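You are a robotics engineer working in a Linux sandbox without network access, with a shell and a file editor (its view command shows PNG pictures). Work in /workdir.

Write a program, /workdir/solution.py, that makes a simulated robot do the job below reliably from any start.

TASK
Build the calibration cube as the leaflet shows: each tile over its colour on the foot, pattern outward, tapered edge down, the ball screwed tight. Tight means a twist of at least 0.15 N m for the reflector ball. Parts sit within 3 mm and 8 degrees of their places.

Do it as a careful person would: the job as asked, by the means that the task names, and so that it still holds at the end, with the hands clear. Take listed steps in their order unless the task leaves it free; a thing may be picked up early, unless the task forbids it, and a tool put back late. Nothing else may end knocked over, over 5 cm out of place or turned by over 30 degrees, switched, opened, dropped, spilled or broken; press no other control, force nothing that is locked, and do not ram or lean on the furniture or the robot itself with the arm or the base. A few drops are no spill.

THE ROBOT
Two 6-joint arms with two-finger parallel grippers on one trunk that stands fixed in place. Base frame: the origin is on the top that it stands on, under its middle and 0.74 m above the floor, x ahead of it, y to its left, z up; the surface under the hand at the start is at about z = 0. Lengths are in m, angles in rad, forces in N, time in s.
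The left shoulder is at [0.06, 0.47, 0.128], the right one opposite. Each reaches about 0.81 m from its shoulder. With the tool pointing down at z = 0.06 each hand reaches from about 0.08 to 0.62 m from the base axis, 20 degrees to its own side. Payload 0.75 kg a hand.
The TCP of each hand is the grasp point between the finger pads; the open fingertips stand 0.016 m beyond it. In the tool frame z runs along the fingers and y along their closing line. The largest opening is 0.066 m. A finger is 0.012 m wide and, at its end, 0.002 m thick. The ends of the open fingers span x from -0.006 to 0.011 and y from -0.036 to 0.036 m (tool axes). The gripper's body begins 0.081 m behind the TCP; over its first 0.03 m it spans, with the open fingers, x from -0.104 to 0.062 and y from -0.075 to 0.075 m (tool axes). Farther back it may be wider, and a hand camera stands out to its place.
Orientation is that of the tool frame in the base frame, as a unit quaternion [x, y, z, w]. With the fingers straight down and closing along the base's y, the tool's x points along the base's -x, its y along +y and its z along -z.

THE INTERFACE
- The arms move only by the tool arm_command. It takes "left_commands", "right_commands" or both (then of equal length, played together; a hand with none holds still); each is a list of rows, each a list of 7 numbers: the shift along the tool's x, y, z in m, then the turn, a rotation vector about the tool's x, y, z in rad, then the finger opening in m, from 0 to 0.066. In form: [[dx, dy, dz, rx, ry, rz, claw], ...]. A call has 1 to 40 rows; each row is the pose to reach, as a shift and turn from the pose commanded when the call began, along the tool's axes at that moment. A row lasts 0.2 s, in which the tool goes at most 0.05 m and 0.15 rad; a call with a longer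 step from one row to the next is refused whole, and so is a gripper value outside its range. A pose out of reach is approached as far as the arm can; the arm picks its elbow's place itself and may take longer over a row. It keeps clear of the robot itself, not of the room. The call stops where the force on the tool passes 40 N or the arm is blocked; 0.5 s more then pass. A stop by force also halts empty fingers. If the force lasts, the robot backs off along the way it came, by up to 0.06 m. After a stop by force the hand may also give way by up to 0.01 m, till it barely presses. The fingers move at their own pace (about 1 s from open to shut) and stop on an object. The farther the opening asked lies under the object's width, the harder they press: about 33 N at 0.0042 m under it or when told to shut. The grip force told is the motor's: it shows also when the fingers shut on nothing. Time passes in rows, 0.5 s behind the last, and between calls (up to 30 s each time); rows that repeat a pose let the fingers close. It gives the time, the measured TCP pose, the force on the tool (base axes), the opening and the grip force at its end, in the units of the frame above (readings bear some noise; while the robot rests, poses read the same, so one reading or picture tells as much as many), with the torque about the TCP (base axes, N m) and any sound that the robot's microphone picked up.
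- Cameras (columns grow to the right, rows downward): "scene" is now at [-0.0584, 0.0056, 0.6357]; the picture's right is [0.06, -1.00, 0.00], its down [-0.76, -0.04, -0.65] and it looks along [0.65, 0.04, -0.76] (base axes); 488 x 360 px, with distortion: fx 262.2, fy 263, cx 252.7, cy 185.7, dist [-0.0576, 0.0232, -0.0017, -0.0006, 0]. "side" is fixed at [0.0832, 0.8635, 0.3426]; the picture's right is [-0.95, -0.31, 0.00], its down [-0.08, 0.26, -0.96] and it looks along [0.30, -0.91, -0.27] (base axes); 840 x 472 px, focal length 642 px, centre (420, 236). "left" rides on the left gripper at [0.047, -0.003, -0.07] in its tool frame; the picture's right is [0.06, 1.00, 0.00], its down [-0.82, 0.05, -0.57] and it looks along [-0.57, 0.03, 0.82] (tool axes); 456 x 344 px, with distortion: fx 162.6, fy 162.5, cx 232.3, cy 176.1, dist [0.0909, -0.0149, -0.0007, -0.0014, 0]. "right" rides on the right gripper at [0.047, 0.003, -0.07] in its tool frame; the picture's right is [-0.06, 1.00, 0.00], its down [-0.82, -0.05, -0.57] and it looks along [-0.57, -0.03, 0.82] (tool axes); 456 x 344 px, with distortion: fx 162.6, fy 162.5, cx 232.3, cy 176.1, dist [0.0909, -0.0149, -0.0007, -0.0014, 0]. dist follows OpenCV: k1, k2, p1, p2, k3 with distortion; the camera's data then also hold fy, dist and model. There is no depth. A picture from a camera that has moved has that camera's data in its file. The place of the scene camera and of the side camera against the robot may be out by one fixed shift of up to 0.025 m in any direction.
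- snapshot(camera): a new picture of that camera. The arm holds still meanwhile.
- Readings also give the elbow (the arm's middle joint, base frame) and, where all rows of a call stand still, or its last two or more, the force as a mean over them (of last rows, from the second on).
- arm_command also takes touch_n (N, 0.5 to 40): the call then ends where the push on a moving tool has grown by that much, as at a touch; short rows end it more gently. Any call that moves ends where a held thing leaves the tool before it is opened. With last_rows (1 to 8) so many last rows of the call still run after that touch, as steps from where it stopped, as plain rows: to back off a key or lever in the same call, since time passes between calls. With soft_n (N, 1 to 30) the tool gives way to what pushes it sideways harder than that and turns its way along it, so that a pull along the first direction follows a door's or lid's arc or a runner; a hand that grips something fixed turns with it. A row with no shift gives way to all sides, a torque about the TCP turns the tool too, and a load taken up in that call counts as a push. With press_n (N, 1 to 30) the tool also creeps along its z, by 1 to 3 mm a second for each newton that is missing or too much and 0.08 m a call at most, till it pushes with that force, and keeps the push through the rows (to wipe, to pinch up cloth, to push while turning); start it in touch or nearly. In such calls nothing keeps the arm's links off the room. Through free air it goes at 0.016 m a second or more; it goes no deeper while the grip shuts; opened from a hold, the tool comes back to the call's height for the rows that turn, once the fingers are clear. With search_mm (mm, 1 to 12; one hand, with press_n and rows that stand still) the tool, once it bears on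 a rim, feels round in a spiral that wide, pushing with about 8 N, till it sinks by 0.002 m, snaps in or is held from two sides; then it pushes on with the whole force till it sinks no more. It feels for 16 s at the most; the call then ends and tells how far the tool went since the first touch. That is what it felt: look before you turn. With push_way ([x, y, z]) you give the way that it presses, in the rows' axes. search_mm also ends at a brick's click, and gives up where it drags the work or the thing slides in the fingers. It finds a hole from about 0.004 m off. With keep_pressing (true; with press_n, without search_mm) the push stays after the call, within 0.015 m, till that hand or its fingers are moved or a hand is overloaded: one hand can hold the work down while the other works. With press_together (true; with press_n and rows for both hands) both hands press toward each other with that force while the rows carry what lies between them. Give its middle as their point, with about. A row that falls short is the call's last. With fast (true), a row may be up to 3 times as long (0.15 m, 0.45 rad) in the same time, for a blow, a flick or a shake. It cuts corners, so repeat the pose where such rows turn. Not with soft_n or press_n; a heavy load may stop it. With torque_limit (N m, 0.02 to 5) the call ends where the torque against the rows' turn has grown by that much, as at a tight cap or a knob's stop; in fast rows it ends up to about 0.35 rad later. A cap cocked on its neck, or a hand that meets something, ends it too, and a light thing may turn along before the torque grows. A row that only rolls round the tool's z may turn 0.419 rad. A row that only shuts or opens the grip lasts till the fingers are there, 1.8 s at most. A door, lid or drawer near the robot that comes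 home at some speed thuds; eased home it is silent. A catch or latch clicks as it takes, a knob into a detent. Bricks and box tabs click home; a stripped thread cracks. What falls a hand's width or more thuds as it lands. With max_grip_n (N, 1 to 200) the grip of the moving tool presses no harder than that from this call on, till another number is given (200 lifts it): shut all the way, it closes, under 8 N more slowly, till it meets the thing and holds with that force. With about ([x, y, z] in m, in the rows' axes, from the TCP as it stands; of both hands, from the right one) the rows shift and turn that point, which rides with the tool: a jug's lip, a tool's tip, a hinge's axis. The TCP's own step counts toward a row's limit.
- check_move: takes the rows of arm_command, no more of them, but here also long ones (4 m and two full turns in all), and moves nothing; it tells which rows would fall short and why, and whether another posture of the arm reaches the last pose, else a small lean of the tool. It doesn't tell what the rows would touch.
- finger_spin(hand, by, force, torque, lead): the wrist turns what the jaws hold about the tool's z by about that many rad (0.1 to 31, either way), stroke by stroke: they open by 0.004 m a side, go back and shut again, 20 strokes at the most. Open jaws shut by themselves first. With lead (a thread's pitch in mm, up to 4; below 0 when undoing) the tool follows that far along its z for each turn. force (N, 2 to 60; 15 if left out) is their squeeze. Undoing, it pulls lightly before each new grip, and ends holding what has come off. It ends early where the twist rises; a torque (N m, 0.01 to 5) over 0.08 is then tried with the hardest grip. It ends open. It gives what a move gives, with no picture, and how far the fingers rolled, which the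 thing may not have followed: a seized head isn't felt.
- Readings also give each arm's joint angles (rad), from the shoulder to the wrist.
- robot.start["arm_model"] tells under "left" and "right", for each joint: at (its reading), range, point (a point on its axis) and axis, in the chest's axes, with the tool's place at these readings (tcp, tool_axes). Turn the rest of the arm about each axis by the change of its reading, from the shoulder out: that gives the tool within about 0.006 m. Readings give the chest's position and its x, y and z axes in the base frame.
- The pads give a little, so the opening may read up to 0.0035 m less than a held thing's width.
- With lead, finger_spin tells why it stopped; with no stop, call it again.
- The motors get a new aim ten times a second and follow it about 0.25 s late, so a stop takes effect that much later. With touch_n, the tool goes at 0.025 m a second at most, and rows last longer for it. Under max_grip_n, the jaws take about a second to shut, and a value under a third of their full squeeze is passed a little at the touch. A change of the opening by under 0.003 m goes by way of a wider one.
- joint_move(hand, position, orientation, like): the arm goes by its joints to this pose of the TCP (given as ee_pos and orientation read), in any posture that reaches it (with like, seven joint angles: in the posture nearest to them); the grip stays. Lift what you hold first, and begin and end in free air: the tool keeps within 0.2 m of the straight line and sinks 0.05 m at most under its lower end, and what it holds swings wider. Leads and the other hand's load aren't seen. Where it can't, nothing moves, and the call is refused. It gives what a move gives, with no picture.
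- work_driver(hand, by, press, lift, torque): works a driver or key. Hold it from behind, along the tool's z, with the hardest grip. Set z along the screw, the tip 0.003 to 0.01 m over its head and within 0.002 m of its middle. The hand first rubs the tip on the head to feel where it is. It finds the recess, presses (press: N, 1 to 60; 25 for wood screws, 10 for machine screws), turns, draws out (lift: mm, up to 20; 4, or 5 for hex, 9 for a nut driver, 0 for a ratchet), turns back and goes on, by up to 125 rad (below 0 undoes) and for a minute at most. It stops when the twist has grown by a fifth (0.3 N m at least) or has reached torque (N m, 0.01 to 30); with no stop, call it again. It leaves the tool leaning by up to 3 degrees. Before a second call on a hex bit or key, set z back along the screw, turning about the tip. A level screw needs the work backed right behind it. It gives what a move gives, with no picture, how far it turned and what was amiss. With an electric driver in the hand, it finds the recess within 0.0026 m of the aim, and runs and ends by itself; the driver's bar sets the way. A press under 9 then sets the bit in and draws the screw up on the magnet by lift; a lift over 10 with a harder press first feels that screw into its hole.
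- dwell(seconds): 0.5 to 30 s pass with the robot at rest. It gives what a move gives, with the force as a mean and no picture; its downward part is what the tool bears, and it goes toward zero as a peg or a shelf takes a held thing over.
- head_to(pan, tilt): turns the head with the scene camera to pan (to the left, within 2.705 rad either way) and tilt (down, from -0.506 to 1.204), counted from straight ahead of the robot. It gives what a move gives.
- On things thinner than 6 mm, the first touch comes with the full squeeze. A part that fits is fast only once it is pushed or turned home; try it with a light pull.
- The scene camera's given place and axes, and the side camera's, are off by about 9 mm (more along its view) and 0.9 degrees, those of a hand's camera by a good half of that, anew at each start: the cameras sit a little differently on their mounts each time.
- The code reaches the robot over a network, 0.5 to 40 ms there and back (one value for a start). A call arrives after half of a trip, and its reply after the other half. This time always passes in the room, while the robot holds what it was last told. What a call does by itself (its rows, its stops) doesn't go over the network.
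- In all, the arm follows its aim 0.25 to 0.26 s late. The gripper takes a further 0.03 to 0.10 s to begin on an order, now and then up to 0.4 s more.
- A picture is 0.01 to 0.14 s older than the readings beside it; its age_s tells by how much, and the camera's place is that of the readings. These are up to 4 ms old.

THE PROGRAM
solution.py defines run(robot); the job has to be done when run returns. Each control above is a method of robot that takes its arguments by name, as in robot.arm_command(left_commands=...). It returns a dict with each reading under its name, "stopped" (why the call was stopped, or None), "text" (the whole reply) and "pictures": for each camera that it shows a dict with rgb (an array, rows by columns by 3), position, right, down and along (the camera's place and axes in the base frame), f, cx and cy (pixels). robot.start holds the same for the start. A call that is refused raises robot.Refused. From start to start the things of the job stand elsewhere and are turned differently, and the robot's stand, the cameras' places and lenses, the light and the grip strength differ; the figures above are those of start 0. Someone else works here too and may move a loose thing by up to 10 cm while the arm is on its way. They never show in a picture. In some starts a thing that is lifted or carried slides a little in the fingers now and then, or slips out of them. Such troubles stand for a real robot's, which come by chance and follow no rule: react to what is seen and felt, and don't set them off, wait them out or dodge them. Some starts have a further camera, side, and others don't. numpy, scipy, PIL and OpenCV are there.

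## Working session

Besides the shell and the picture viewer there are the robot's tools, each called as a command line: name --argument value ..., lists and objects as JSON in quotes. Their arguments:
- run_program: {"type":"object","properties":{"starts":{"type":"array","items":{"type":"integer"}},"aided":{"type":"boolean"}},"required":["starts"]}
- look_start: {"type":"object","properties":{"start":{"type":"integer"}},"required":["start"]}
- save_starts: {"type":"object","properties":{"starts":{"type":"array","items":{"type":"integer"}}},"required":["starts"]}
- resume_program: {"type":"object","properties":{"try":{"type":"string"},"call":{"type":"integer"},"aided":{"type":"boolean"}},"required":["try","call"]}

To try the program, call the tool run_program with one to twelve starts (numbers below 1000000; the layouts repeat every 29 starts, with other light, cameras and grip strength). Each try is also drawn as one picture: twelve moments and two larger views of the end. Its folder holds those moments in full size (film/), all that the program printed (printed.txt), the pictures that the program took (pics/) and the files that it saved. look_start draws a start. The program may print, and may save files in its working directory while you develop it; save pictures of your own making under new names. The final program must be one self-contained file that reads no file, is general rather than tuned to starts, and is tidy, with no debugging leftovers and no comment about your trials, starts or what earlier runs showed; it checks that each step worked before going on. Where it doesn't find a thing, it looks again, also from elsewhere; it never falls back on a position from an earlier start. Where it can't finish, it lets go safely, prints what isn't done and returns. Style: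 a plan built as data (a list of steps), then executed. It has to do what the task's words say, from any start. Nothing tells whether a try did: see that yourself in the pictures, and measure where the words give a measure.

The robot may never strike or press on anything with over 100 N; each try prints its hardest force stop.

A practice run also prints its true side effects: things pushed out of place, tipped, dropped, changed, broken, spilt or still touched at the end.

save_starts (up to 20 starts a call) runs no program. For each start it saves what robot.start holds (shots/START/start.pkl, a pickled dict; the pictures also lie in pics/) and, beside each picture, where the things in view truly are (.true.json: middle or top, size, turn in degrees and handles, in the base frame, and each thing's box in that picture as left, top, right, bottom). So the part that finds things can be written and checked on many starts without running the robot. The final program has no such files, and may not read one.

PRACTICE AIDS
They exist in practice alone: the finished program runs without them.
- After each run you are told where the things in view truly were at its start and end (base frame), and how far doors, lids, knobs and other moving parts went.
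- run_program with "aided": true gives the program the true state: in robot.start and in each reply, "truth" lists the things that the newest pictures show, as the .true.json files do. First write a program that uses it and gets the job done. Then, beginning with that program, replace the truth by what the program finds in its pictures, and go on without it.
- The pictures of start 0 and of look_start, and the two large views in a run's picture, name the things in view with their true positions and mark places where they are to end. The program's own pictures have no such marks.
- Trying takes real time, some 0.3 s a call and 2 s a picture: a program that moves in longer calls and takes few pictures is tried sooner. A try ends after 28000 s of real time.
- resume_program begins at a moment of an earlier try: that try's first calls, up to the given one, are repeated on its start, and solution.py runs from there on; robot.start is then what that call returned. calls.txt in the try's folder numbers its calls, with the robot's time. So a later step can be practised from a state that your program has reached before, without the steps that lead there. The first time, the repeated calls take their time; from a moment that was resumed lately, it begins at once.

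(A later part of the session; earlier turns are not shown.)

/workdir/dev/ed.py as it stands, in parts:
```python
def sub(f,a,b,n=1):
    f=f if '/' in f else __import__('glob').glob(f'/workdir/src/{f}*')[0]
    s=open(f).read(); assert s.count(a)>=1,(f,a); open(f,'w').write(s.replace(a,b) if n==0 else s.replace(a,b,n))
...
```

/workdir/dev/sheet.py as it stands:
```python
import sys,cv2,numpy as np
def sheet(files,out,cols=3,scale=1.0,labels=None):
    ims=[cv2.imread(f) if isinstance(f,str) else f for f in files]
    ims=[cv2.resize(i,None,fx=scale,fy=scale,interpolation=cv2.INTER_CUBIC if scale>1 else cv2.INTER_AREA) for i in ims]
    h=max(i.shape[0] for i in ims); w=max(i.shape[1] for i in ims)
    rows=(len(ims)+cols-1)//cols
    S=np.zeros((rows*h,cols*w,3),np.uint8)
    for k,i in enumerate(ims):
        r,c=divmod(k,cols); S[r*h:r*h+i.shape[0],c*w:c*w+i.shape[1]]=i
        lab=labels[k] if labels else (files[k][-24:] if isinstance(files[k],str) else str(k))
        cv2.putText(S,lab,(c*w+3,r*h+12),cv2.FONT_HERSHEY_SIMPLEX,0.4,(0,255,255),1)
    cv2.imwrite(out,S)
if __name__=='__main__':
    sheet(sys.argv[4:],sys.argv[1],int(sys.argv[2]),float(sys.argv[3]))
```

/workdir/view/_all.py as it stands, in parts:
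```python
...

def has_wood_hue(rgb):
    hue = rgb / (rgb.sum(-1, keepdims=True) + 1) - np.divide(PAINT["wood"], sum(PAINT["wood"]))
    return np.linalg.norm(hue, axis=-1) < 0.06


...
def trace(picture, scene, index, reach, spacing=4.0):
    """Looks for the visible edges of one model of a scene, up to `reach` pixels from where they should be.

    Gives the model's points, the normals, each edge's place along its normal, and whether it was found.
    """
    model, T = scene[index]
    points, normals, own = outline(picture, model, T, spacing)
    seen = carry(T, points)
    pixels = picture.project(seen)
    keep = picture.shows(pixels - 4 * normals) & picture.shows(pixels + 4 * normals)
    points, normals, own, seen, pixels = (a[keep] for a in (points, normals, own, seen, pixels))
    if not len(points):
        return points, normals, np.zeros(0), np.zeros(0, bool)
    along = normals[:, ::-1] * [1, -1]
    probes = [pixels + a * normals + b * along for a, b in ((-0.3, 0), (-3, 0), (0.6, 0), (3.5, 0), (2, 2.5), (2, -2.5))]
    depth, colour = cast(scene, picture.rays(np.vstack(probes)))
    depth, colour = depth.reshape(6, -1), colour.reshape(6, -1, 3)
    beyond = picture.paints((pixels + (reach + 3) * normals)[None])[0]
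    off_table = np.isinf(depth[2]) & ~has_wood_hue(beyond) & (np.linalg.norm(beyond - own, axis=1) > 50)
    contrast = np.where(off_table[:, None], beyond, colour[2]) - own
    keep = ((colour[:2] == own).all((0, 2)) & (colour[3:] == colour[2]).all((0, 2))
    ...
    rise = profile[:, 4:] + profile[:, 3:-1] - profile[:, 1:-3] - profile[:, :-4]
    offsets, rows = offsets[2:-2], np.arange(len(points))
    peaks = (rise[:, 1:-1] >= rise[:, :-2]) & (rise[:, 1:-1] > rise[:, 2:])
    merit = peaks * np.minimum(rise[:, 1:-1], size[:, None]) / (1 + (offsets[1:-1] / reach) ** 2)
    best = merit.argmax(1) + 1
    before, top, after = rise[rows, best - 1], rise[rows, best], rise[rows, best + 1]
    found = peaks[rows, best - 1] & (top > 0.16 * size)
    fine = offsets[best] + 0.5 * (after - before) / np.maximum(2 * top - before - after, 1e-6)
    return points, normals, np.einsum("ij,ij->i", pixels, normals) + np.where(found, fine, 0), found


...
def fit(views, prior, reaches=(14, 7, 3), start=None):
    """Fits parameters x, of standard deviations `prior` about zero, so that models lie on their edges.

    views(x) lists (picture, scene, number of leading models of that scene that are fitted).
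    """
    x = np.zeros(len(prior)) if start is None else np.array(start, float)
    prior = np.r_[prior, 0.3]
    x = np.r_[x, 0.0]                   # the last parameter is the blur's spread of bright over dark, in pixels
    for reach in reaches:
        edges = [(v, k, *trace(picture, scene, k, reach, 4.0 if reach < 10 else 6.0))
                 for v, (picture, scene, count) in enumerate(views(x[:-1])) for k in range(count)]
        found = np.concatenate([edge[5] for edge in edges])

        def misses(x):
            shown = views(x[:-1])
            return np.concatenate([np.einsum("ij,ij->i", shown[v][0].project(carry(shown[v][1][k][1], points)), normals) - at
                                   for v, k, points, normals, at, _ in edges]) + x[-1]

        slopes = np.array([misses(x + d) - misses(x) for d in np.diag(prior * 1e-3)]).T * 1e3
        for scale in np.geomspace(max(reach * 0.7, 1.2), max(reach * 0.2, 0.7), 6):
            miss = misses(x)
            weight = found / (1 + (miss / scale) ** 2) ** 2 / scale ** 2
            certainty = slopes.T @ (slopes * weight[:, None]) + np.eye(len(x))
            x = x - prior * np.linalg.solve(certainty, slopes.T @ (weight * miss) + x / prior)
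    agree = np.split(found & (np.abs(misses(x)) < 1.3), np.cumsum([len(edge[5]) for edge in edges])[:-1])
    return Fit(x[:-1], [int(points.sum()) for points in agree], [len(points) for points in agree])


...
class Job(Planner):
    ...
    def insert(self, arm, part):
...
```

```bash
cd /workdir && cat src/30_models.py src/10_geometry.py; cat view/t7.py; cat dev/mk.sh dev/vis.py dev/resume.sh
```

```text
# ---------------------------------------------------------------- shapes (sizes in mm)

def box(x, y, z, paint=None, traced=True):
    return Solid(np.array(list(product(x, y, z))) * MM, paint, traced)


def cylinder(radius, z, paint=None, sides=24):
    around = np.arange(sides) * 2 * np.pi / sides
    return Solid(np.array([(radius * np.cos(a), radius * np.sin(a), c) for a in around for c in z]) * MM, paint)


def joined(*solids, paint=None):
    return Solid(np.vstack([solid.corners for solid in solids]), paint)


COLOURS = ("blue", "yellow", "red", "green")        # anticlockwise round the foot, from its x axis


def foot_model():
    top, ink = 14, (14, 14.02)
    model = [box((-65, 65), (-65, 65), (top - 0.02, top), "white", traced=False),
             box((-64.9, 64.9), (-64.9, 64.9), (0, top - 0.1)), cylinder(20, (top, 19)), cylinder(14, (19, 60)),
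             box((-8, 8), (-8, 8), (60, 69)), cylinder(3.3, (69, 139), sides=8)]
    for k, colour in enumerate(COLOURS):
        model.append(box((39, 59.8), (-26, 26), ink, colour).moved(turn(z=k * QUARTER)))
    for x, y, side in product((-46.8, 46.8), (-46.8, 46.8), (-13, 13)):
        model.append(box((x, x + side), (y, y + side), ink, "black"))
    return model


def frame_model():
    post = [((22.1, 29.3), (22.1, 29.3)), ((27.3, 29.3), (18.6, 22.1)), ((18.6, 22.1), (27.3, 29.3)),
            ((20.7, 22.7), (18.6, 22.1)), ((18.6, 22.1), (20.7, 22.7))]
    quarter = [box(x, y, (6, 56), "black") for x, y in post] + [box((8.4, 29.3), (-29.3, 29.3), (0, 6), "black")]
    return [solid.moved(turn(z=k * QUARTER)) for k in range(4) for solid in quarter]


def lid_model():
    return [box((-29.3, 29.3), (-29.3, 29.3), (4, 9), "black"), box((-19.7, 19.7), (-19.7, 19.7), (0, 4), "black"),
            cylinder(11, (9, 19), "black")]


def ball_model():
    k = np.arange(200) + 0.5
    up, around = 1 - k / 100, k * np.pi * (3 - np.sqrt(5))
    globe = np.c_[np.sqrt(1 - up ** 2) * np.cos(around), np.sqrt(1 - up ** 2) * np.sin(around), up]
    return [Solid((globe * 12.6 + [0, 0, 25.5]) * MM, "ball"),
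            joined(cylinder(10.9, (0.4, 11)), cylinder(5, (0, 14)), paint="black")]


def tile_model(colour):
    """A tile standing on its tapered edge, with its pattern toward +x."""
    return [joined(box((-2, 2), (-21.5, 21.5), (2.3, 50)), box((-0.8, 0.8), (-20.4, 20.4), (0, 1)), paint=colour),
            box((2, 2.02), (-18.1, 18.1), (3.4, 39.6), "white"), box((2.02, 2.04), (-14.8, 14.8), (6.7, 36.3), "black"),
            box((2.04, 2.06), (-10.5, 10.5), (11, 32))]


@lru_cache(maxsize=32)
def finger_model(opening):
    """The ends of the two fingers in the tool frame, with the rest of them as mere cover."""
    ends = np.array([(8.92, -0.1, 16), (-0.89, -0.1, 16), (8.92, 1.68, 16), (-0.89, 1.68, 16)])
    roots = np.array([(15.1, 2.9, -14), (-11.68, 2.9, -14), (15.1, 14.45, -14), (-11.68, 14.45, -14)])
    link = np.array([(x, y, z) for x, z in ((17, -30), (34, -45), (2, -45), (27, -58)) for y in (6, 30)])
    pieces = [(np.r_[ends, roots], "black"), (np.r_[roots + [0, 0, 0.1], ends + 2.2 * (roots - ends)], None), (link, None)]
    return [Solid((corners * MM + [0, opening / 2, 0]) * [1, side, 1], paint) for side in (-1, 1) for corners, paint in pieces]


FOOT, FRAME, LID, BALL = foot_model(), frame_model(), lid_model(), ball_model()
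TILES = {colour: tile_model(colour) for colour in COLOURS}
UPENDED = shift(z=0.05) @ turn(x=np.pi)     # a tile end for end
SHADE = [box((-27.1, 27.1), (-27.1, 27.1), (46, 56.1))]     # the frame's upper end, which the lid darkens as it comes near
OVERTURNED = shift(z=0.013) @ turn(y=np.pi)     # the lid with its plate in the same place
PITCH = 0.066                           # from one slot of the tiles' holder to the next
HOLDER = [box((side * 2.3, side * 22), (-36, 36), z, paint, traced=False)       # round one tile
          for side in (-1, 1) for z, paint in (((-6, 11.9), "holder"), ((11.9, 12), "holder's top"))]
LEAFLET = [joined(box((0, 30), (-210, 210), (0, 0.1)), box((26, 30), (-210, 210), (49.9, 50)), paint="white"),
           joined(box((26, 193), (-209, 209), (0, 50)), box((137, 140), (-210, 210), (264, 265)))]
PALM = [box((-104, 65), (-78, 78), (-160, -81)), box((25, 72), (-25, 25), (-95, -50)), cylinder(50, (-250, -160), sides=8)]
TRUNK = [cylinder(58, (0, 50), sides=12), cylinder(42, (50, 130), sides=12),
         joined(cylinder(32, (110, 120), sides=8), cylinder(28, (400, 410), sides=8).moved(shift(-0.12)))]
WALL = [box((0, 100), (-900, 900), (0, 900))]
ARM_BASE = [cylinder(115, (0, 22), sides=12), cylinder(82, (22, 180), sides=12)]


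# ---------------------------------------------------------------- room between things

def skin(model, spacing=0.01):
    """Points all over the surface of a model."""
    points = []
    for solid in model:
        for a, b, c in solid.corners[ConvexHull(solid.corners).simplices]:
            n = int(max(norm(b - a), norm(c - b), norm(a - c)) / spacing) + 1
            points += [a + (i * (b - a) + j * (c - a)) / n for i in range(n + 1) for j in range(n + 1 - i)]
    points = np.array(points)
    return points[np.unique((points / spacing * 2).round(), axis=0, return_index=True)[1]]


@lru_cache(maxsize=16)
def hand_skin(opening):
    fingers = finger_model(opening)
    return np.vstack([skin(PALM, 0.02), skin(fingers), *(solid.corners for solid in fingers)])


def clearances(points, scene, enough=0.03):
    """How near the points come to each model of a scene, and to the table; `enough` at the most."""
    found = []
    for model, T in scene:
        local, least = carry(inv(T), points), enough
        corners = np.vstack([solid.corners for solid in model])
        local = local[((local > corners.min(0) - enough) & (local < corners.max(0) + enough)).all(1)]
        for solid in model if len(local) else ():
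            least = min(least, (local @ solid.planes[:, :3].T + solid.planes[:, 3]).max(1).min())
        found.append(least)
    return np.array([*found, min(points[:, 2].min(), enough)])
from contextlib import suppress
from dataclasses import dataclass, replace
from functools import lru_cache
from itertools import product

import cv2
import numpy as np
from scipy.spatial import ConvexHull
from scipy.spatial.transform import Rotation

MM = 0.001
DEG = np.pi / 180
QUARTER = np.pi / 2
STILL = np.eye(4)


# ---------------------------------------------------------------- poses (4 x 4 matrices)

def pose(place=(0, 0, 0), axes=np.eye(3)):
    T = np.eye(4)
    T[:3, :3], T[:3, 3] = axes, place
    return T


def step(v):
    """The pose of a shift and a rotation vector."""
    return pose(v[:3], cv2.Rodrigues(np.array(v[3:6], float))[0])


def as_step(T):
    return np.r_[T[:3, 3], Rotation.from_matrix(T[:3, :3]).as_rotvec()]


def shift(x=0.0, y=0.0, z=0.0):
    return pose((x, y, z))


def turn(x=0.0, y=0.0, z=0.0):
    return step((0, 0, 0, x, y, z))


def inv(T):
    return pose(-T[:3, :3].T @ T[:3, 3], T[:3, :3].T)


def carry(T, points):
    return np.asarray(points) @ T[:3, :3].T + T[:3, 3]


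def gap(start, end):
    """The shift and the turn, both in the base's axes, from one pose to another."""
    return np.r_[end[:3, 3] - start[:3, 3], cv2.Rodrigues(end[:3, :3] @ start[:3, :3].T)[0].ravel()]


def nudged(T, v):
    """The pose after a shift and a turn on the spot, both in the base's axes."""
    return pose(T[:3, 3] + v[:3], turn(*v[3:6])[:3, :3] @ T[:3, :3])


REVERSED = turn(z=np.pi)


def yaw_of(T):
    return np.arctan2(T[1, 0] - T[0, 1], T[0, 0] + T[1, 1])


def tilt_of(T):
    return np.arccos(np.clip(T[2, 2], -1, 1))


def upright(T):
    """The pose set flat on the table."""
    return shift(*T[:2, 3]) @ turn(z=yaw_of(T))


def wrap(angle, period=2 * np.pi):
    return (angle + period / 2) % period - period / 2


def spread(place, angle):
    """Standard deviations of a step, from mm and degrees (one number or three of each)."""
    return np.r_[np.ones(3) * place * MM, np.ones(3) * angle * DEG]


def norm(v):
    return float(np.linalg.norm(v))


def is_near(T, other, place, angle):
    """Whether two poses are within so many mm and degrees of each other."""
    return norm(gap(T, other) / spread(place, angle)) < 1
import sys; sys.path.insert(0,'/workdir/dev')
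import vis,re
from vis import *
new=Arm.slid; old=lambda s,v: PAD@step(v)@inv(PAD)@s.hold
for run in sys.argv[1:]:
    on=False; names=[]
    for l in open(f'runs/{run}/log.txt'):
        if '=====' in l:
            on='set the ball' in l
            if names: break
        m=re.search(r'fit (s\d+) (\d+/\d+ ){3}',l)
        if on and m and m[1] not in names: names.append(m[1])
    holds={}; foot=None; res={0:[],1:[]}
    for n in names[:4]:
        for k,f in enumerate((old,new)):
            Arm.slid=f
            J=job(f'runs/{run}/{n}.pkl'); a=J.arm
            if not a.held: break
            if k in holds: a.hold=holds[k]
            out=[]; _f=fit
            def spy(views,*x,**kw):
                r=_f(views,*x,**kw); out.append(r); return r
            vis.fit=spy
            try: J.sight(a,picture=J.pic)
            except Trouble as e: print(e)
            vis.fit=_f; holds[k]=a.hold
            T=a.tool@a.hold; m=carry(T,(0,0,.019))-J.foot[:3,3]
            tr={t['name']:t for t in J.truth}; foot=tr.get('target foot',foot)
            if foot is None or 'reflector ball' not in tr: continue
            e=(m-(np.array(tr['reflector ball']['centre'])-[*foot['centre'][:2],0]))*1000
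            u=(a.camera[:3,3]-T[:3,3])[:2]; u/=norm(u)
            res[k].append([e[:2]@u,e[:2]@[-u[1],u[0]],e[2],tr['reflector ball']['tilt']-tilt_of(T)/DEG,out[0].share(1),len(out)])
    if res[0]: print(f'{run:14s}',np.mean(res[0],0).round(1),' ==> ',np.mean(res[1],0).round(1),flush=True)
#!/bin/bash
# build solution.py from src + debug helpers + an experiment
cd /workdir; cat src/[1-9]*.py dev/dbg.py "$@" > solution.py; python3 -m py_compile solution.py
import glob,pickle,os,sys,time,json
_src=''.join(open(f).read() for f in sorted(glob.glob('/workdir/src/[1-9]*.py')))
exec(compile(_src,'/workdir/view/_all.py','exec'),globals()); open('/workdir/view/_all.py','w').write(_src)
sys.path.insert(0,'/workdir/dev')
from sheet import sheet
np.set_printoptions(precision=3,suppress=True,linewidth=190)
def loadp(f):
    d=pickle.load(open(f,'rb')); return Picture(d['pic']),d
def ee(r,h): return pose(r[h+'_ee_pos'],Rotation.from_quat(r[h+'_orientation']).as_matrix())
def mmdeg(v): return np.r_[v[:3]*1000,np.degrees(v[3:6])]
def draw(pic,scene,count=1,zoom=1,gamma=0.7,crop=None,reach=3):
    im=(255*(pic.rgb[...,::-1]/255)**gamma).astype(np.uint8)
    im=cv2.resize(im,None,fx=zoom,fy=zoom,interpolation=cv2.INTER_CUBIC); allp=[]
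    for k in range(count):
        P,n,at,ok=trace(pic,scene,k,reach)
        uv=pic.project(carry(scene[k][1],P)); m=np.abs((uv*n).sum(1)-at); allp.append(uv)
        for p,o,e in zip(uv,ok,m):
            cv2.circle(im,tuple(int(round(((c+.5)*zoom-.5)*16)) for c in p),int(16*max(1,zoom*.5)),(0,255,0) if o and e<1.3 else (0,0,255) if not o else (255,0,255),-1,cv2.LINE_AA,4)
    if crop is True:
        a=np.vstack(allp); crop=(*(a.min(0)-25).clip(0),*(a.max(0)+25)) if len(a) else None
    if crop is not None: im=im[int(crop[1]*zoom):int(crop[3]*zoom),int(crop[0]*zoom):int(crop[2]*zoom)]
    return im
def true_pose(t): return shift(*t['centre'][:2],t['foot_top_z'][0])@turn(z=t['yaw']*DEG)
def truth(s):
    T={}
    for f in glob.glob(f'/workdir/shots/{s%29}/pics/*.true.json'):
        for t in json.load(open(f))['things']: T[t['name']]=t
    return T
def restore(J,st):
    J.table=st.get('table') or (np.array([-.05,-.55]),np.array([.62,.55])); J.foot,J.play,J.eye=st['foot'],st['play'],st['eye']; J.fixtures=[(globals()[n],T) for n,T in st['fixtures'] if n in('WALL','LEAFLET')]
    for n,d in st['parts'].items(): vars(J.parts[n]).update(d)
    for a,d in zip(J.arms,st['arms']): vars(a).update(d); a.held=J.parts.get(d['held']); a.grasp=Grasp(**d['grasp']) if d.get('grasp') else None
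    return J
class _R: pass
def job(f):
    d=pickle.load(open(glob.glob(f)[0],'rb')); r=_R(); r.start=pickle.load(open('/workdir/shots/0/start.pkl','rb')); J=restore(Job(r),d['state'])
    if 'pic' in d:
        J.pic=Picture(dict(d['pic'],rgb=cv2.imread(glob.glob(f)[0][:-4]+'.jpg')[...,::-1])); J.truth=d['truth']; J.arm=dict(left=J.arms[0],right=J.arms[1]).get(d['camera'])
        if J.arm:
            J.pic.cover(*J.arm.fingers())
            if J.arm.held: J.pic.cover(J.arm.held.model,inv(J.arm.mount)@J.arm.hold)
            J.arm.look=lambda:J.pic
    return J
#!/bin/bash
# dev/resume.sh RUN STEP [extra.py]: builds solution.py to resume from the first time that step began
cd /workdir; f=$(ls runs/$1/step$2_*.pkl | sort -t_ -k3 -n | head -1); [ -n "$PK" ] && f=$PK
python3 - "$f" $2 <<'P' > view/_res.py
import sys,base64
print(f"\nimport base64 as _b\n_d=_pk.loads(_b.b64decode({base64.b64encode(open(sys.argv[1],'rb').read())!r}))\nRESUME=_d['state']; _S['calls']=_d['calls']; PLAN[:]=PLAN[{sys.argv[2]}:]")
P
dev/mk.sh view/_res.py "${@:3}"; echo $f
```

```bash
cd /workdir && ls runs | tail -32; cat dev/ed.py; cat dev/dbg.py; grep -n "trace(" src/*.py
```

```text
036_start129
036_start130
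036_start131
037_start130
038_start130
038_start132
038_start133
038_start134
038_start135
038_start138
039_start133
040_start133
040_start33
040_start39
040_start55
040_start64
040_start66
041_start136
041_start137
041_start139
041_start140
041_start141
041_start142
042_start143
042_start144
042_start145
042_start146
042_start147
042_start148
043_start120
043_start147
043_start148
def sub(f,a,b,n=1):
    f=f if '/' in f else __import__('glob').glob(f'/workdir/src/{f}*')[0]
    s=open(f).read(); assert s.count(a)>=1,(f,a); open(f,'w').write(s.replace(a,b) if n==0 else s.replace(a,b,n))
def between(f,a,b,new):
    """replace from the start of a up to (not including) b"""
    f=f if '/' in f else __import__('glob').glob(f'/workdir/src/{f}*')[0]
    s=open(f).read(); i=s.index(a); j=s.index(b,i+1) if b else len(s); open(f,'w').write(s[:i]+new+s[j:])

import pickle as _pk, time as _time, traceback as _tb
np.set_printoptions(precision=1, suppress=True, linewidth=250)
_S=dict(n=0,calls=0,name='',truth={},clock=0,job=None); _LOG=open('log.txt','w',buffering=1)
def log(*a): print(f"[{_S['calls']:4d} {_S['clock']:5.0f}]",*a,file=_LOG)
def mmdeg(v): return np.r_[v[:3]*1000,np.degrees(v[3:6])]
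def pp(T): return None if T is None else mmdeg(as_step(T))
class _Robot:
    def __init__(s,r): s._r=r; s.start=r.start; s.Refused=r.Refused; s.seen(r.start)
    def seen(s,r):
        for t in r.get('truth') or []:
            old=_S['truth'].get(t['name']); _S['truth'][t['name']]=t
            if old is None or norm(np.array(old['centre'])-t['centre'])>.0025 or abs(old['tilt']-t['tilt'])>3: log('      TRUTH',t['name'],t['centre'],'yaw',t['yaw'],'tilt',t['tilt'])
            else: _S['truth'][t['name']]=old
    def __getattr__(s,name):
        def call(**k):
            r=getattr(s._r,name)(**k); _S['calls']+=1; _S['clock']=r.get('clock',_S['clock']); s.seen(r)
            heard=[l for l in r['text'].split('\n') if 'heard' in l or 'sound' in l]
            heard+=[l for l in r['text'].split('\n') if 'out of reach' in l]
            if r.get('stopped') or heard: log('   !!',name,r.get('stopped'),heard)
            if name=='snapshot':
                p=dict(r['pictures'][k['camera']]); _S['n']+=1; _S['name']=f"s{_S['n']:03d}"
                cv2.imwrite(_S['name']+'.jpg',np.asarray(p.pop('rgb'))[...,::-1],[cv2.IMWRITE_JPEG_QUALITY,97,cv2.IMWRITE_JPEG_SAMPLING_FACTOR,cv2.IMWRITE_JPEG_SAMPLING_FACTOR_444])
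                _pk.dump(dict(pic=p,truth=r.get('truth'),state=_state(_S['job']),camera=k['camera'],calls=_S['calls']),open(_S['name']+'.pkl','wb'))
            return r
        return call
def _state(J):
    A=lambda a:{k:(v.name if k=='held' and v else vars(v) if k=='grasp' and v else v) for k,v in vars(a).items() if k not in('robot','reply')}
    names={id(m):n for n,m in dict(WALL=WALL,TRUNK=TRUNK,ARM_BASE=ARM_BASE,LEAFLET=LEAFLET,HOLDER=HOLDER).items()}
    return dict(arms=[A(a) for a in J.arms],parts={n:dict(pose=p.pose,slot=p.slot,near_seat=p.near_seat,built=p.built,seat=p.seat) for n,p in J.parts.items()},table=J.table,foot=J.foot,play=J.play,eye=J.eye,fixtures=[(names[id(m)],T) for m,T in J.fixtures])
def _restore(J,st):
    J.table=st.get('table') or (np.array([-.05,-.55]),np.array([.62,.55])); J.foot,J.play,J.eye=st['foot'],st['play'],st['eye']; J.fixtures=[(globals()[n],T) for n,T in st['fixtures']]
    for n,d in st['parts'].items(): vars(J.parts[n]).update(d)
    for a,d in zip(J.arms,st['arms']): vars(a).update(d); a.held=J.parts.get(d['held']); a.grasp=Grasp(**d['grasp']) if d.get('grasp') else None
def overlay(pic,scene,count):
    im=(255*(pic.rgb[...,::-1]/255)**0.7).astype(np.uint8)
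    for k in range(count):
        P,n,at,ok=trace(pic,scene,k,3)
        uv=pic.project(carry(scene[k][1],P)); m=np.abs((uv*n).sum(1)-at)
        for p,o,e in zip(uv,ok,m):
            cv2.circle(im,tuple(int(round(c*16)) for c in p),14,(0,255,0) if o and e<1.3 else (0,0,255) if not o else (255,0,255),-1,cv2.LINE_AA,4)
    cv2.imwrite('o'+_S['name'][1:]+'.jpg',im,[1,80])
_fit=fit; _Q=[0]
def fit(views,prior,*a,**k):
    r=_fit(views,prior,*a,**k)
    if not _Q[0]:
        overlay(*views(r.x)[-1])
        log('     fit',_S['name'],*[f'{a}/{b}' for a,b in zip(r.agreeing,r.expected)],*[mmdeg(r.x[i:i+6]) for i in range(0,len(r.x)-5,6)])
    return r
_measure=World.measure
def measure(s,arm,part,picture,guesses,*a,**k):
    _Q[0]=1
    try: share,T=_measure(s,arm,part,picture,guesses,*a,**k)
    finally: _Q[0]=0
    if T is not None:
        v=inv(arm.camera); overlay(picture,[(part.with_holder(T)+s.beside(arm,part),v@T),arm.fingers(),*((m,v@p) for m,p in s.cube()+s.loose(part))],1)
    log('     measure',_S['name'],part.name,len(guesses),round(share,2),*([] if T is None else [mmdeg(gap(guesses[0],T)),'mid',carry(T,part.middle)*1000,'tilt',round(tilt_of(T)/DEG)]))
    return share,T
World.measure=measure
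def _hook(cls,name,after=None,before=None):
    f=getattr(cls,name)
    def g(s,*a,**k):
        if before: log(name,*before(s,*a,**k))
        try: r=f(s,*a,**k)
        except Trouble as e: log('  TROUBLE in',name,e); raise
        if after: log(' ',name,*after(r,s,*a,**k))
        return r
    setattr(cls,name,g); return f,g
def _F(a): r=a.reply; return ['F',r[a.side+'_wrist_force'],'Mz',r[a.side+'_torque'][2],'w',round(a.width*1000,1)]
_hook(Job,'bring',lambda r,s,arm,spin,h,nudge=(0,0),free=True:[round(h*1000,1),'' if free else 'guided','seen',mmdeg(r),*_F(arm)])
_G=lambda g:g and ['passing'*g.passing,'cost',round(g.cost,1),pp(g.tool),'lean',round(tilt_of(g.tool@inv(DOWN))/DEG)]
_hook(Job,'choose',lambda r,s,p:[p.name,r[0].side,*_G(r[1]),'slant',round(tilt_of(p.pose@r[1].tool@DOWN)/DEG)])
_hook(Job,'candidates',lambda r,s,p,*a,**k:[p.name,*[f'{carry(T,p.middle)*1000}t{tilt_of(T)/DEG:.0f}' for T in r[:4]]])
_hook(Job,'find_foot',lambda r,s,*a:[pp(r)])
_hook(Job,'best_meeting',lambda r,s,a,p,g:[pp(r),*_G(g)])
_hook(Job,'way_round',lambda r,s,*a:[r and pp(r[0])])
_hook(Job,'identify',lambda r,s,*a:[r])
_hook(Job,'check_hold',lambda r,s,a:[r,pp(a.grasp.tool)])
_hook(Job,'hand_over',lambda r,s,a:[r.side])
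_hook(Job,'set_down',lambda r,s,a:[])
_hook(Job,'calibrate',lambda r,s,a:[a.side,'bias',a.bias[:6]/DEG,a.bias[6:]*1000,'foot',pp(s.foot)])
_hook(Job,'settle',lambda r,s,a,T:[mmdeg(as_step(inv(T)@a.tool))])
_hook(Job,'take',lambda r,s,a,p,g:[p.name,*_F(a)])
_hook(Job,'standing_out',lambda r,s,*a:[r])
_hook(Job,'is_seated',lambda r,s,p:[p.name,r])
_hook(Job,'follow_ball',lambda r,s,a,p:[round(p.seat[2,3]*1000,1),'foot',pp(s.foot)])
_hook(Job,'travel',lambda r,s,a,q:[a.side,np.round(a.aim/DEG)])
_hook(Job,'recover',None,lambda s:[])
_hook(Arm,'roll',lambda r,a,ang,*x,**k:[round(ang,2),'J6',round(a.joints[5],3),'lag',round((a.aim[5]-a.joints[5])*1000),'z',round(a.tool[2,3]*1000,1),*_F(a)])
def _step(k,title,action):
    def go(J,*a):
        log('=====',k,title); _pk.dump(dict(state=_state(J),calls=_S['calls']),open(f'step{k}_{_S["calls"]}.pkl','wb')); return action(J,*a)
    return go
PLAN[:]=[(t,_step(k,t,f),*a) for k,(t,f,*a) in enumerate(PLAN)]
_init=Job.__init__
RESUME=None
def _new(s,robot):
    _init(s,robot); _S['job']=s
    if RESUME: 
        _restore(s,RESUME)
        for a in s.arms: a.note(robot.start)
Job.__init__=_new
_run=run
def run(robot):
    try: _run(_Robot(robot))
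    except Exception: log(_tb.format_exc()); raise
    log('END cpu',_time.process_time())
src/20_edges.py:117:def trace(picture, scene, index, reach, spacing=4.0):
src/20_edges.py:185:        edges = [(v, k, *trace(picture, scene, k, reach, 4.0 if reach < 10 else 6.0))
```

```bash
cd /workdir && python3 - <<'E'
import sys; sys.path.insert(0,'dev')
from ed import *
sub('20','''    Gives the model's points, the normals, each edge's place along its normal, and whether it was found.
    """
    model, T = scene[index]''','''    Gives the model's points, the normals, each edge's place along its normal, whether it was found, and on which side
    it is brighter (1 for outside, -1 for inside).
    """
    model, T = scene[index]
    nothing = np.zeros((0, 3)), np.zeros((0, 2)), np.zeros(0), np.zeros(0, bool), np.zeros(0)''')
sub('20','return points, normals, np.zeros(0), np.zeros(0, bool)','return nothing',0)
sub('20','''    return points, normals, np.einsum("ij,ij->i", pixels, normals) + np.where(found, fine, 0), found''',
'''    at = np.einsum("ij,ij->i", pixels, normals) + np.where(found, fine, 0)
    return points, normals, at, found, POL(contrast, own[keep])''')
sub('20','''        found = np.concatenate([edge[5] for edge in edges])
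''','''        found, bright = (np.concatenate([edge[k] for edge in edges]) for k in (5, 6))
''')
sub('20','for v, k, points, normals, at, _ in edges]) + x[-1]','for v, k, points, normals, at, *_ in edges]) - bright * x[-1]')
sub('20','def has_wood_hue','''POL = lambda contrast, own: np.sign(contrast.sum(1))


def has_wood_hue''')
sub('dev/vis.py','P,n,at,ok=trace','P,n,at,ok,*_=trace')
sub('dev/dbg.py','P,n,at,ok=trace','P,n,at,ok,*_=trace')
E
sed -n '/set the ball/,/screw the ball/p' runs/043_start148/log.txt | cut -c1-220 | head -60
```

```text
[ 217   566] ===== 7 set the ball on the rod
[ 217   566]   choose ball left  cost 1 [ -1.    0.   22.1   0.  160.   -0. ] lean 20 slant 20
[ 218   572]   travel left [ 57.  -2. 123. -17.  48.  66.]
[ 219   572]      measure s088 ball 1 1.0 [-2.7 -1.   0.2  0.2 -1.3  0.7] mid [303.4 191.   19.2] tilt 1
[ 220   576]       TRUTH reflector ball [0.258, 0.21, 0.019] yaw -166.0 tilt 0
[ 221   576]      measure s089 ball 1 0
[ 221   576]   TROUBLE in take the ball is no longer before the fingers
[ 221   576] recover
[ 223   581] ===== 7 set the ball on the rod
[ 226   585]      fit s090 51/51 [-2.9 -1.2  0.2  0.1  0.1 -3.2]
[ 226   585]   find_foot [288.2 -74.3   0.    0.    0.    0.8]
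[ 226   585]   candidates ball [285.1 526.1  12.3]t85 [251.7 204.3  19. ]t0 [251.7 204.3  19. ]t0 [255.5 207.5  12.3]t85
[ 227   597]   travel left [-25. -32. 143.  12.  54. -29.]
[ 228   597]   candidates ball [281.7 534.1  12.3]t85 [282.8 533.9  19. ]t0 [283.4 533.9  19. ]t0
[ 228   597]      measure s091 ball 3 0.29 [ 0.1 -0.9  0.  -0.   0.1 -1. ] mid [281.9 532.9  12.3] tilt 85
[ 228   597]      measure s091 ball 21 0.35 [  2.   -1.  -10.4  12.  -19.9   3. ] mid [281.9 533.1  16.5] tilt 64
[ 228   597]   identify False
[ 229   603]   travel left [ -33.  -10.  125.   18.   72. -128.]
[ 230   603]   candidates ball [329.2 557.3  12.3]t85 [306.1 557.2  12.3]t85 [306.5 562.5  19. ]t0 [232.5 563.4  12.3]t85
[ 230   603]      measure s092 ball 4 0
[ 230   603]      measure s092 ball 28 0.26 [ -5.    2.6  -2.1 -22.9  -0.5   2. ] mid [324.1 559.7  17.2] tilt 88
[ 230   603]   identify False
[ 231   609]   travel left [  37.    0.  113.   20.   70. -112.]
[ 232   609]   candidates ball [249.4 204.   19. ]t0 [245.5 200.7  12.3]t85 [249.4 203.9  19. ]t0
[ 232   609]      measure s093 ball 3 1.0 [-1.3 -0.3 -0.2 -0.4  0.6 -0.5] mid [248.2 203.9  18.8] tilt 1
[ 232   609]   identify True
[ 232   609]   choose ball left  cost 1 [ -1.    0.   22.1   0.  160.   -0. ] lean 20 slant 19
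[ 233   619]   travel left [ 68.  -1. 121. -17.  62. 104.]
[ 234   619]      measure s094 ball 1 1.0 [ 1.  -1.   0.2  0.7 -1.4  0.8] mid [248.8 202.7  19. ] tilt 1
[ 236   623]      measure s095 ball 1 1.0 [-0.4 -0.1  0.4  0.4 -0.4  0. ] mid [248.2 202.4  19.4] tilt 1
[ 238   627]      measure s096 ball 1 0.97 [-0.3  0.1 -0.   0.1 -0.2  0. ] mid [247.9 202.5  19.3] tilt 2
[ 240   636]   settle [ 0.  -0.7 -0.3 -0.1 -0.1 -0.1]
[ 241   637]   take ball F [0.2, 0.0, 0.5] Mz 0.0 w 20.3
[ 242   641]       TRUTH reflector ball [0.257, 0.212, 0.04] yaw -165.0 tilt 0
[ 243   642]       TRUTH reflector ball [0.256, 0.217, 0.068] yaw -165.0 tilt 1
[ 244   642]      measure s097 ball 27 0.94 [-0.1  0.1 -0.2  0.2 -0.7 -0. ] mid [246.3 209.5  67.9] tilt 3
[ 244   642]   check_hold True [ -1.2   0.   22.4   0.  159.9  -0. ]
[ 245   647]       TRUTH reflector ball [0.287, -0.065, 0.18] yaw 109.0 tilt 3
[ 245   647]   travel left [67. 33. 51.  2. 75.  8.]
[ 246   647]      fit s098 198/200 44/51 123/125 [ 1.4  0.6  0.4  0.   0.1 -0. ] [ 0.3  0.2  0.  -0.2 -0.   1.6] [ 1.4 -0.1 -1.2  0.  -0.1 -0. ]
[ 247   651]       TRUTH reflector ball [0.289, -0.073, 0.171] yaw 109.0 tilt 2
[ 248   651]      fit s099 190/191 41/50 147/147 [-0.3  0.1  0.1  0.1  0.   0. ] [ 0.3  0.2  0.2 -0.2 -0.1  1.7] [-0.1  0.   0.1 -0.  -0.   0. ]
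[ 248   651]   bring 18.0  seen [ 0.2  0.  14.3  0.4 -0.1  0. ] F [-0.3, 0.9, -0.7] Mz 0.0 w 19.9
[ 249   656]       TRUTH reflector ball [0.288, -0.073, 0.158] yaw 108.0 tilt 3
[ 250   656]      fit s100 207/210 41/48 155/155 [ 0.1  0.2 -0.3  0.1  0.  -0. ] [ 0.3  0.3  0.1 -0.2 -0.2  1.6] [-0.1 -0.   0.1 -0.  -0.  -0. ]
[ 250   656]   bring 7.0  seen [-0.3  0.3  1.5  0.7  0.3 -0.3] F [-0.3, -0.6, -0.2] Mz 0.01 w 19.9
[ 252   660]      fit s101 208/211 41/49 149/149 [-0.3  0.2  0.2  0.1 -0.1 -0.1] [ 0.3  0.2 -0.1 -0.3 -0.3  1.7] [ 0.4 -0.  -0.2 -0.  -0.   0. ]
[ 252   660]   bring -3.0 guided seen [-0.7  0.8 -0.   0.  -0.1  0. ] F [-4.5, 7.3, -0.3] Mz -0.03 w 20.3
[ 256   670]   travel left [70.  0. 96. -2. 53. 14.]
[ 257   670]      fit s102 181/181 32/35 53/53 [ 0.8  0.2  0.   0.1 -0.1  0.1] [ 0.2  0.1  0.3 -0.  -0.2  2. ] [-0.3  0.5 -0.6  0.1 -0.4  0. ]
[ 257   670]   is_seated ball True
[ 257   670] ===== 8 screw the ball tight
```

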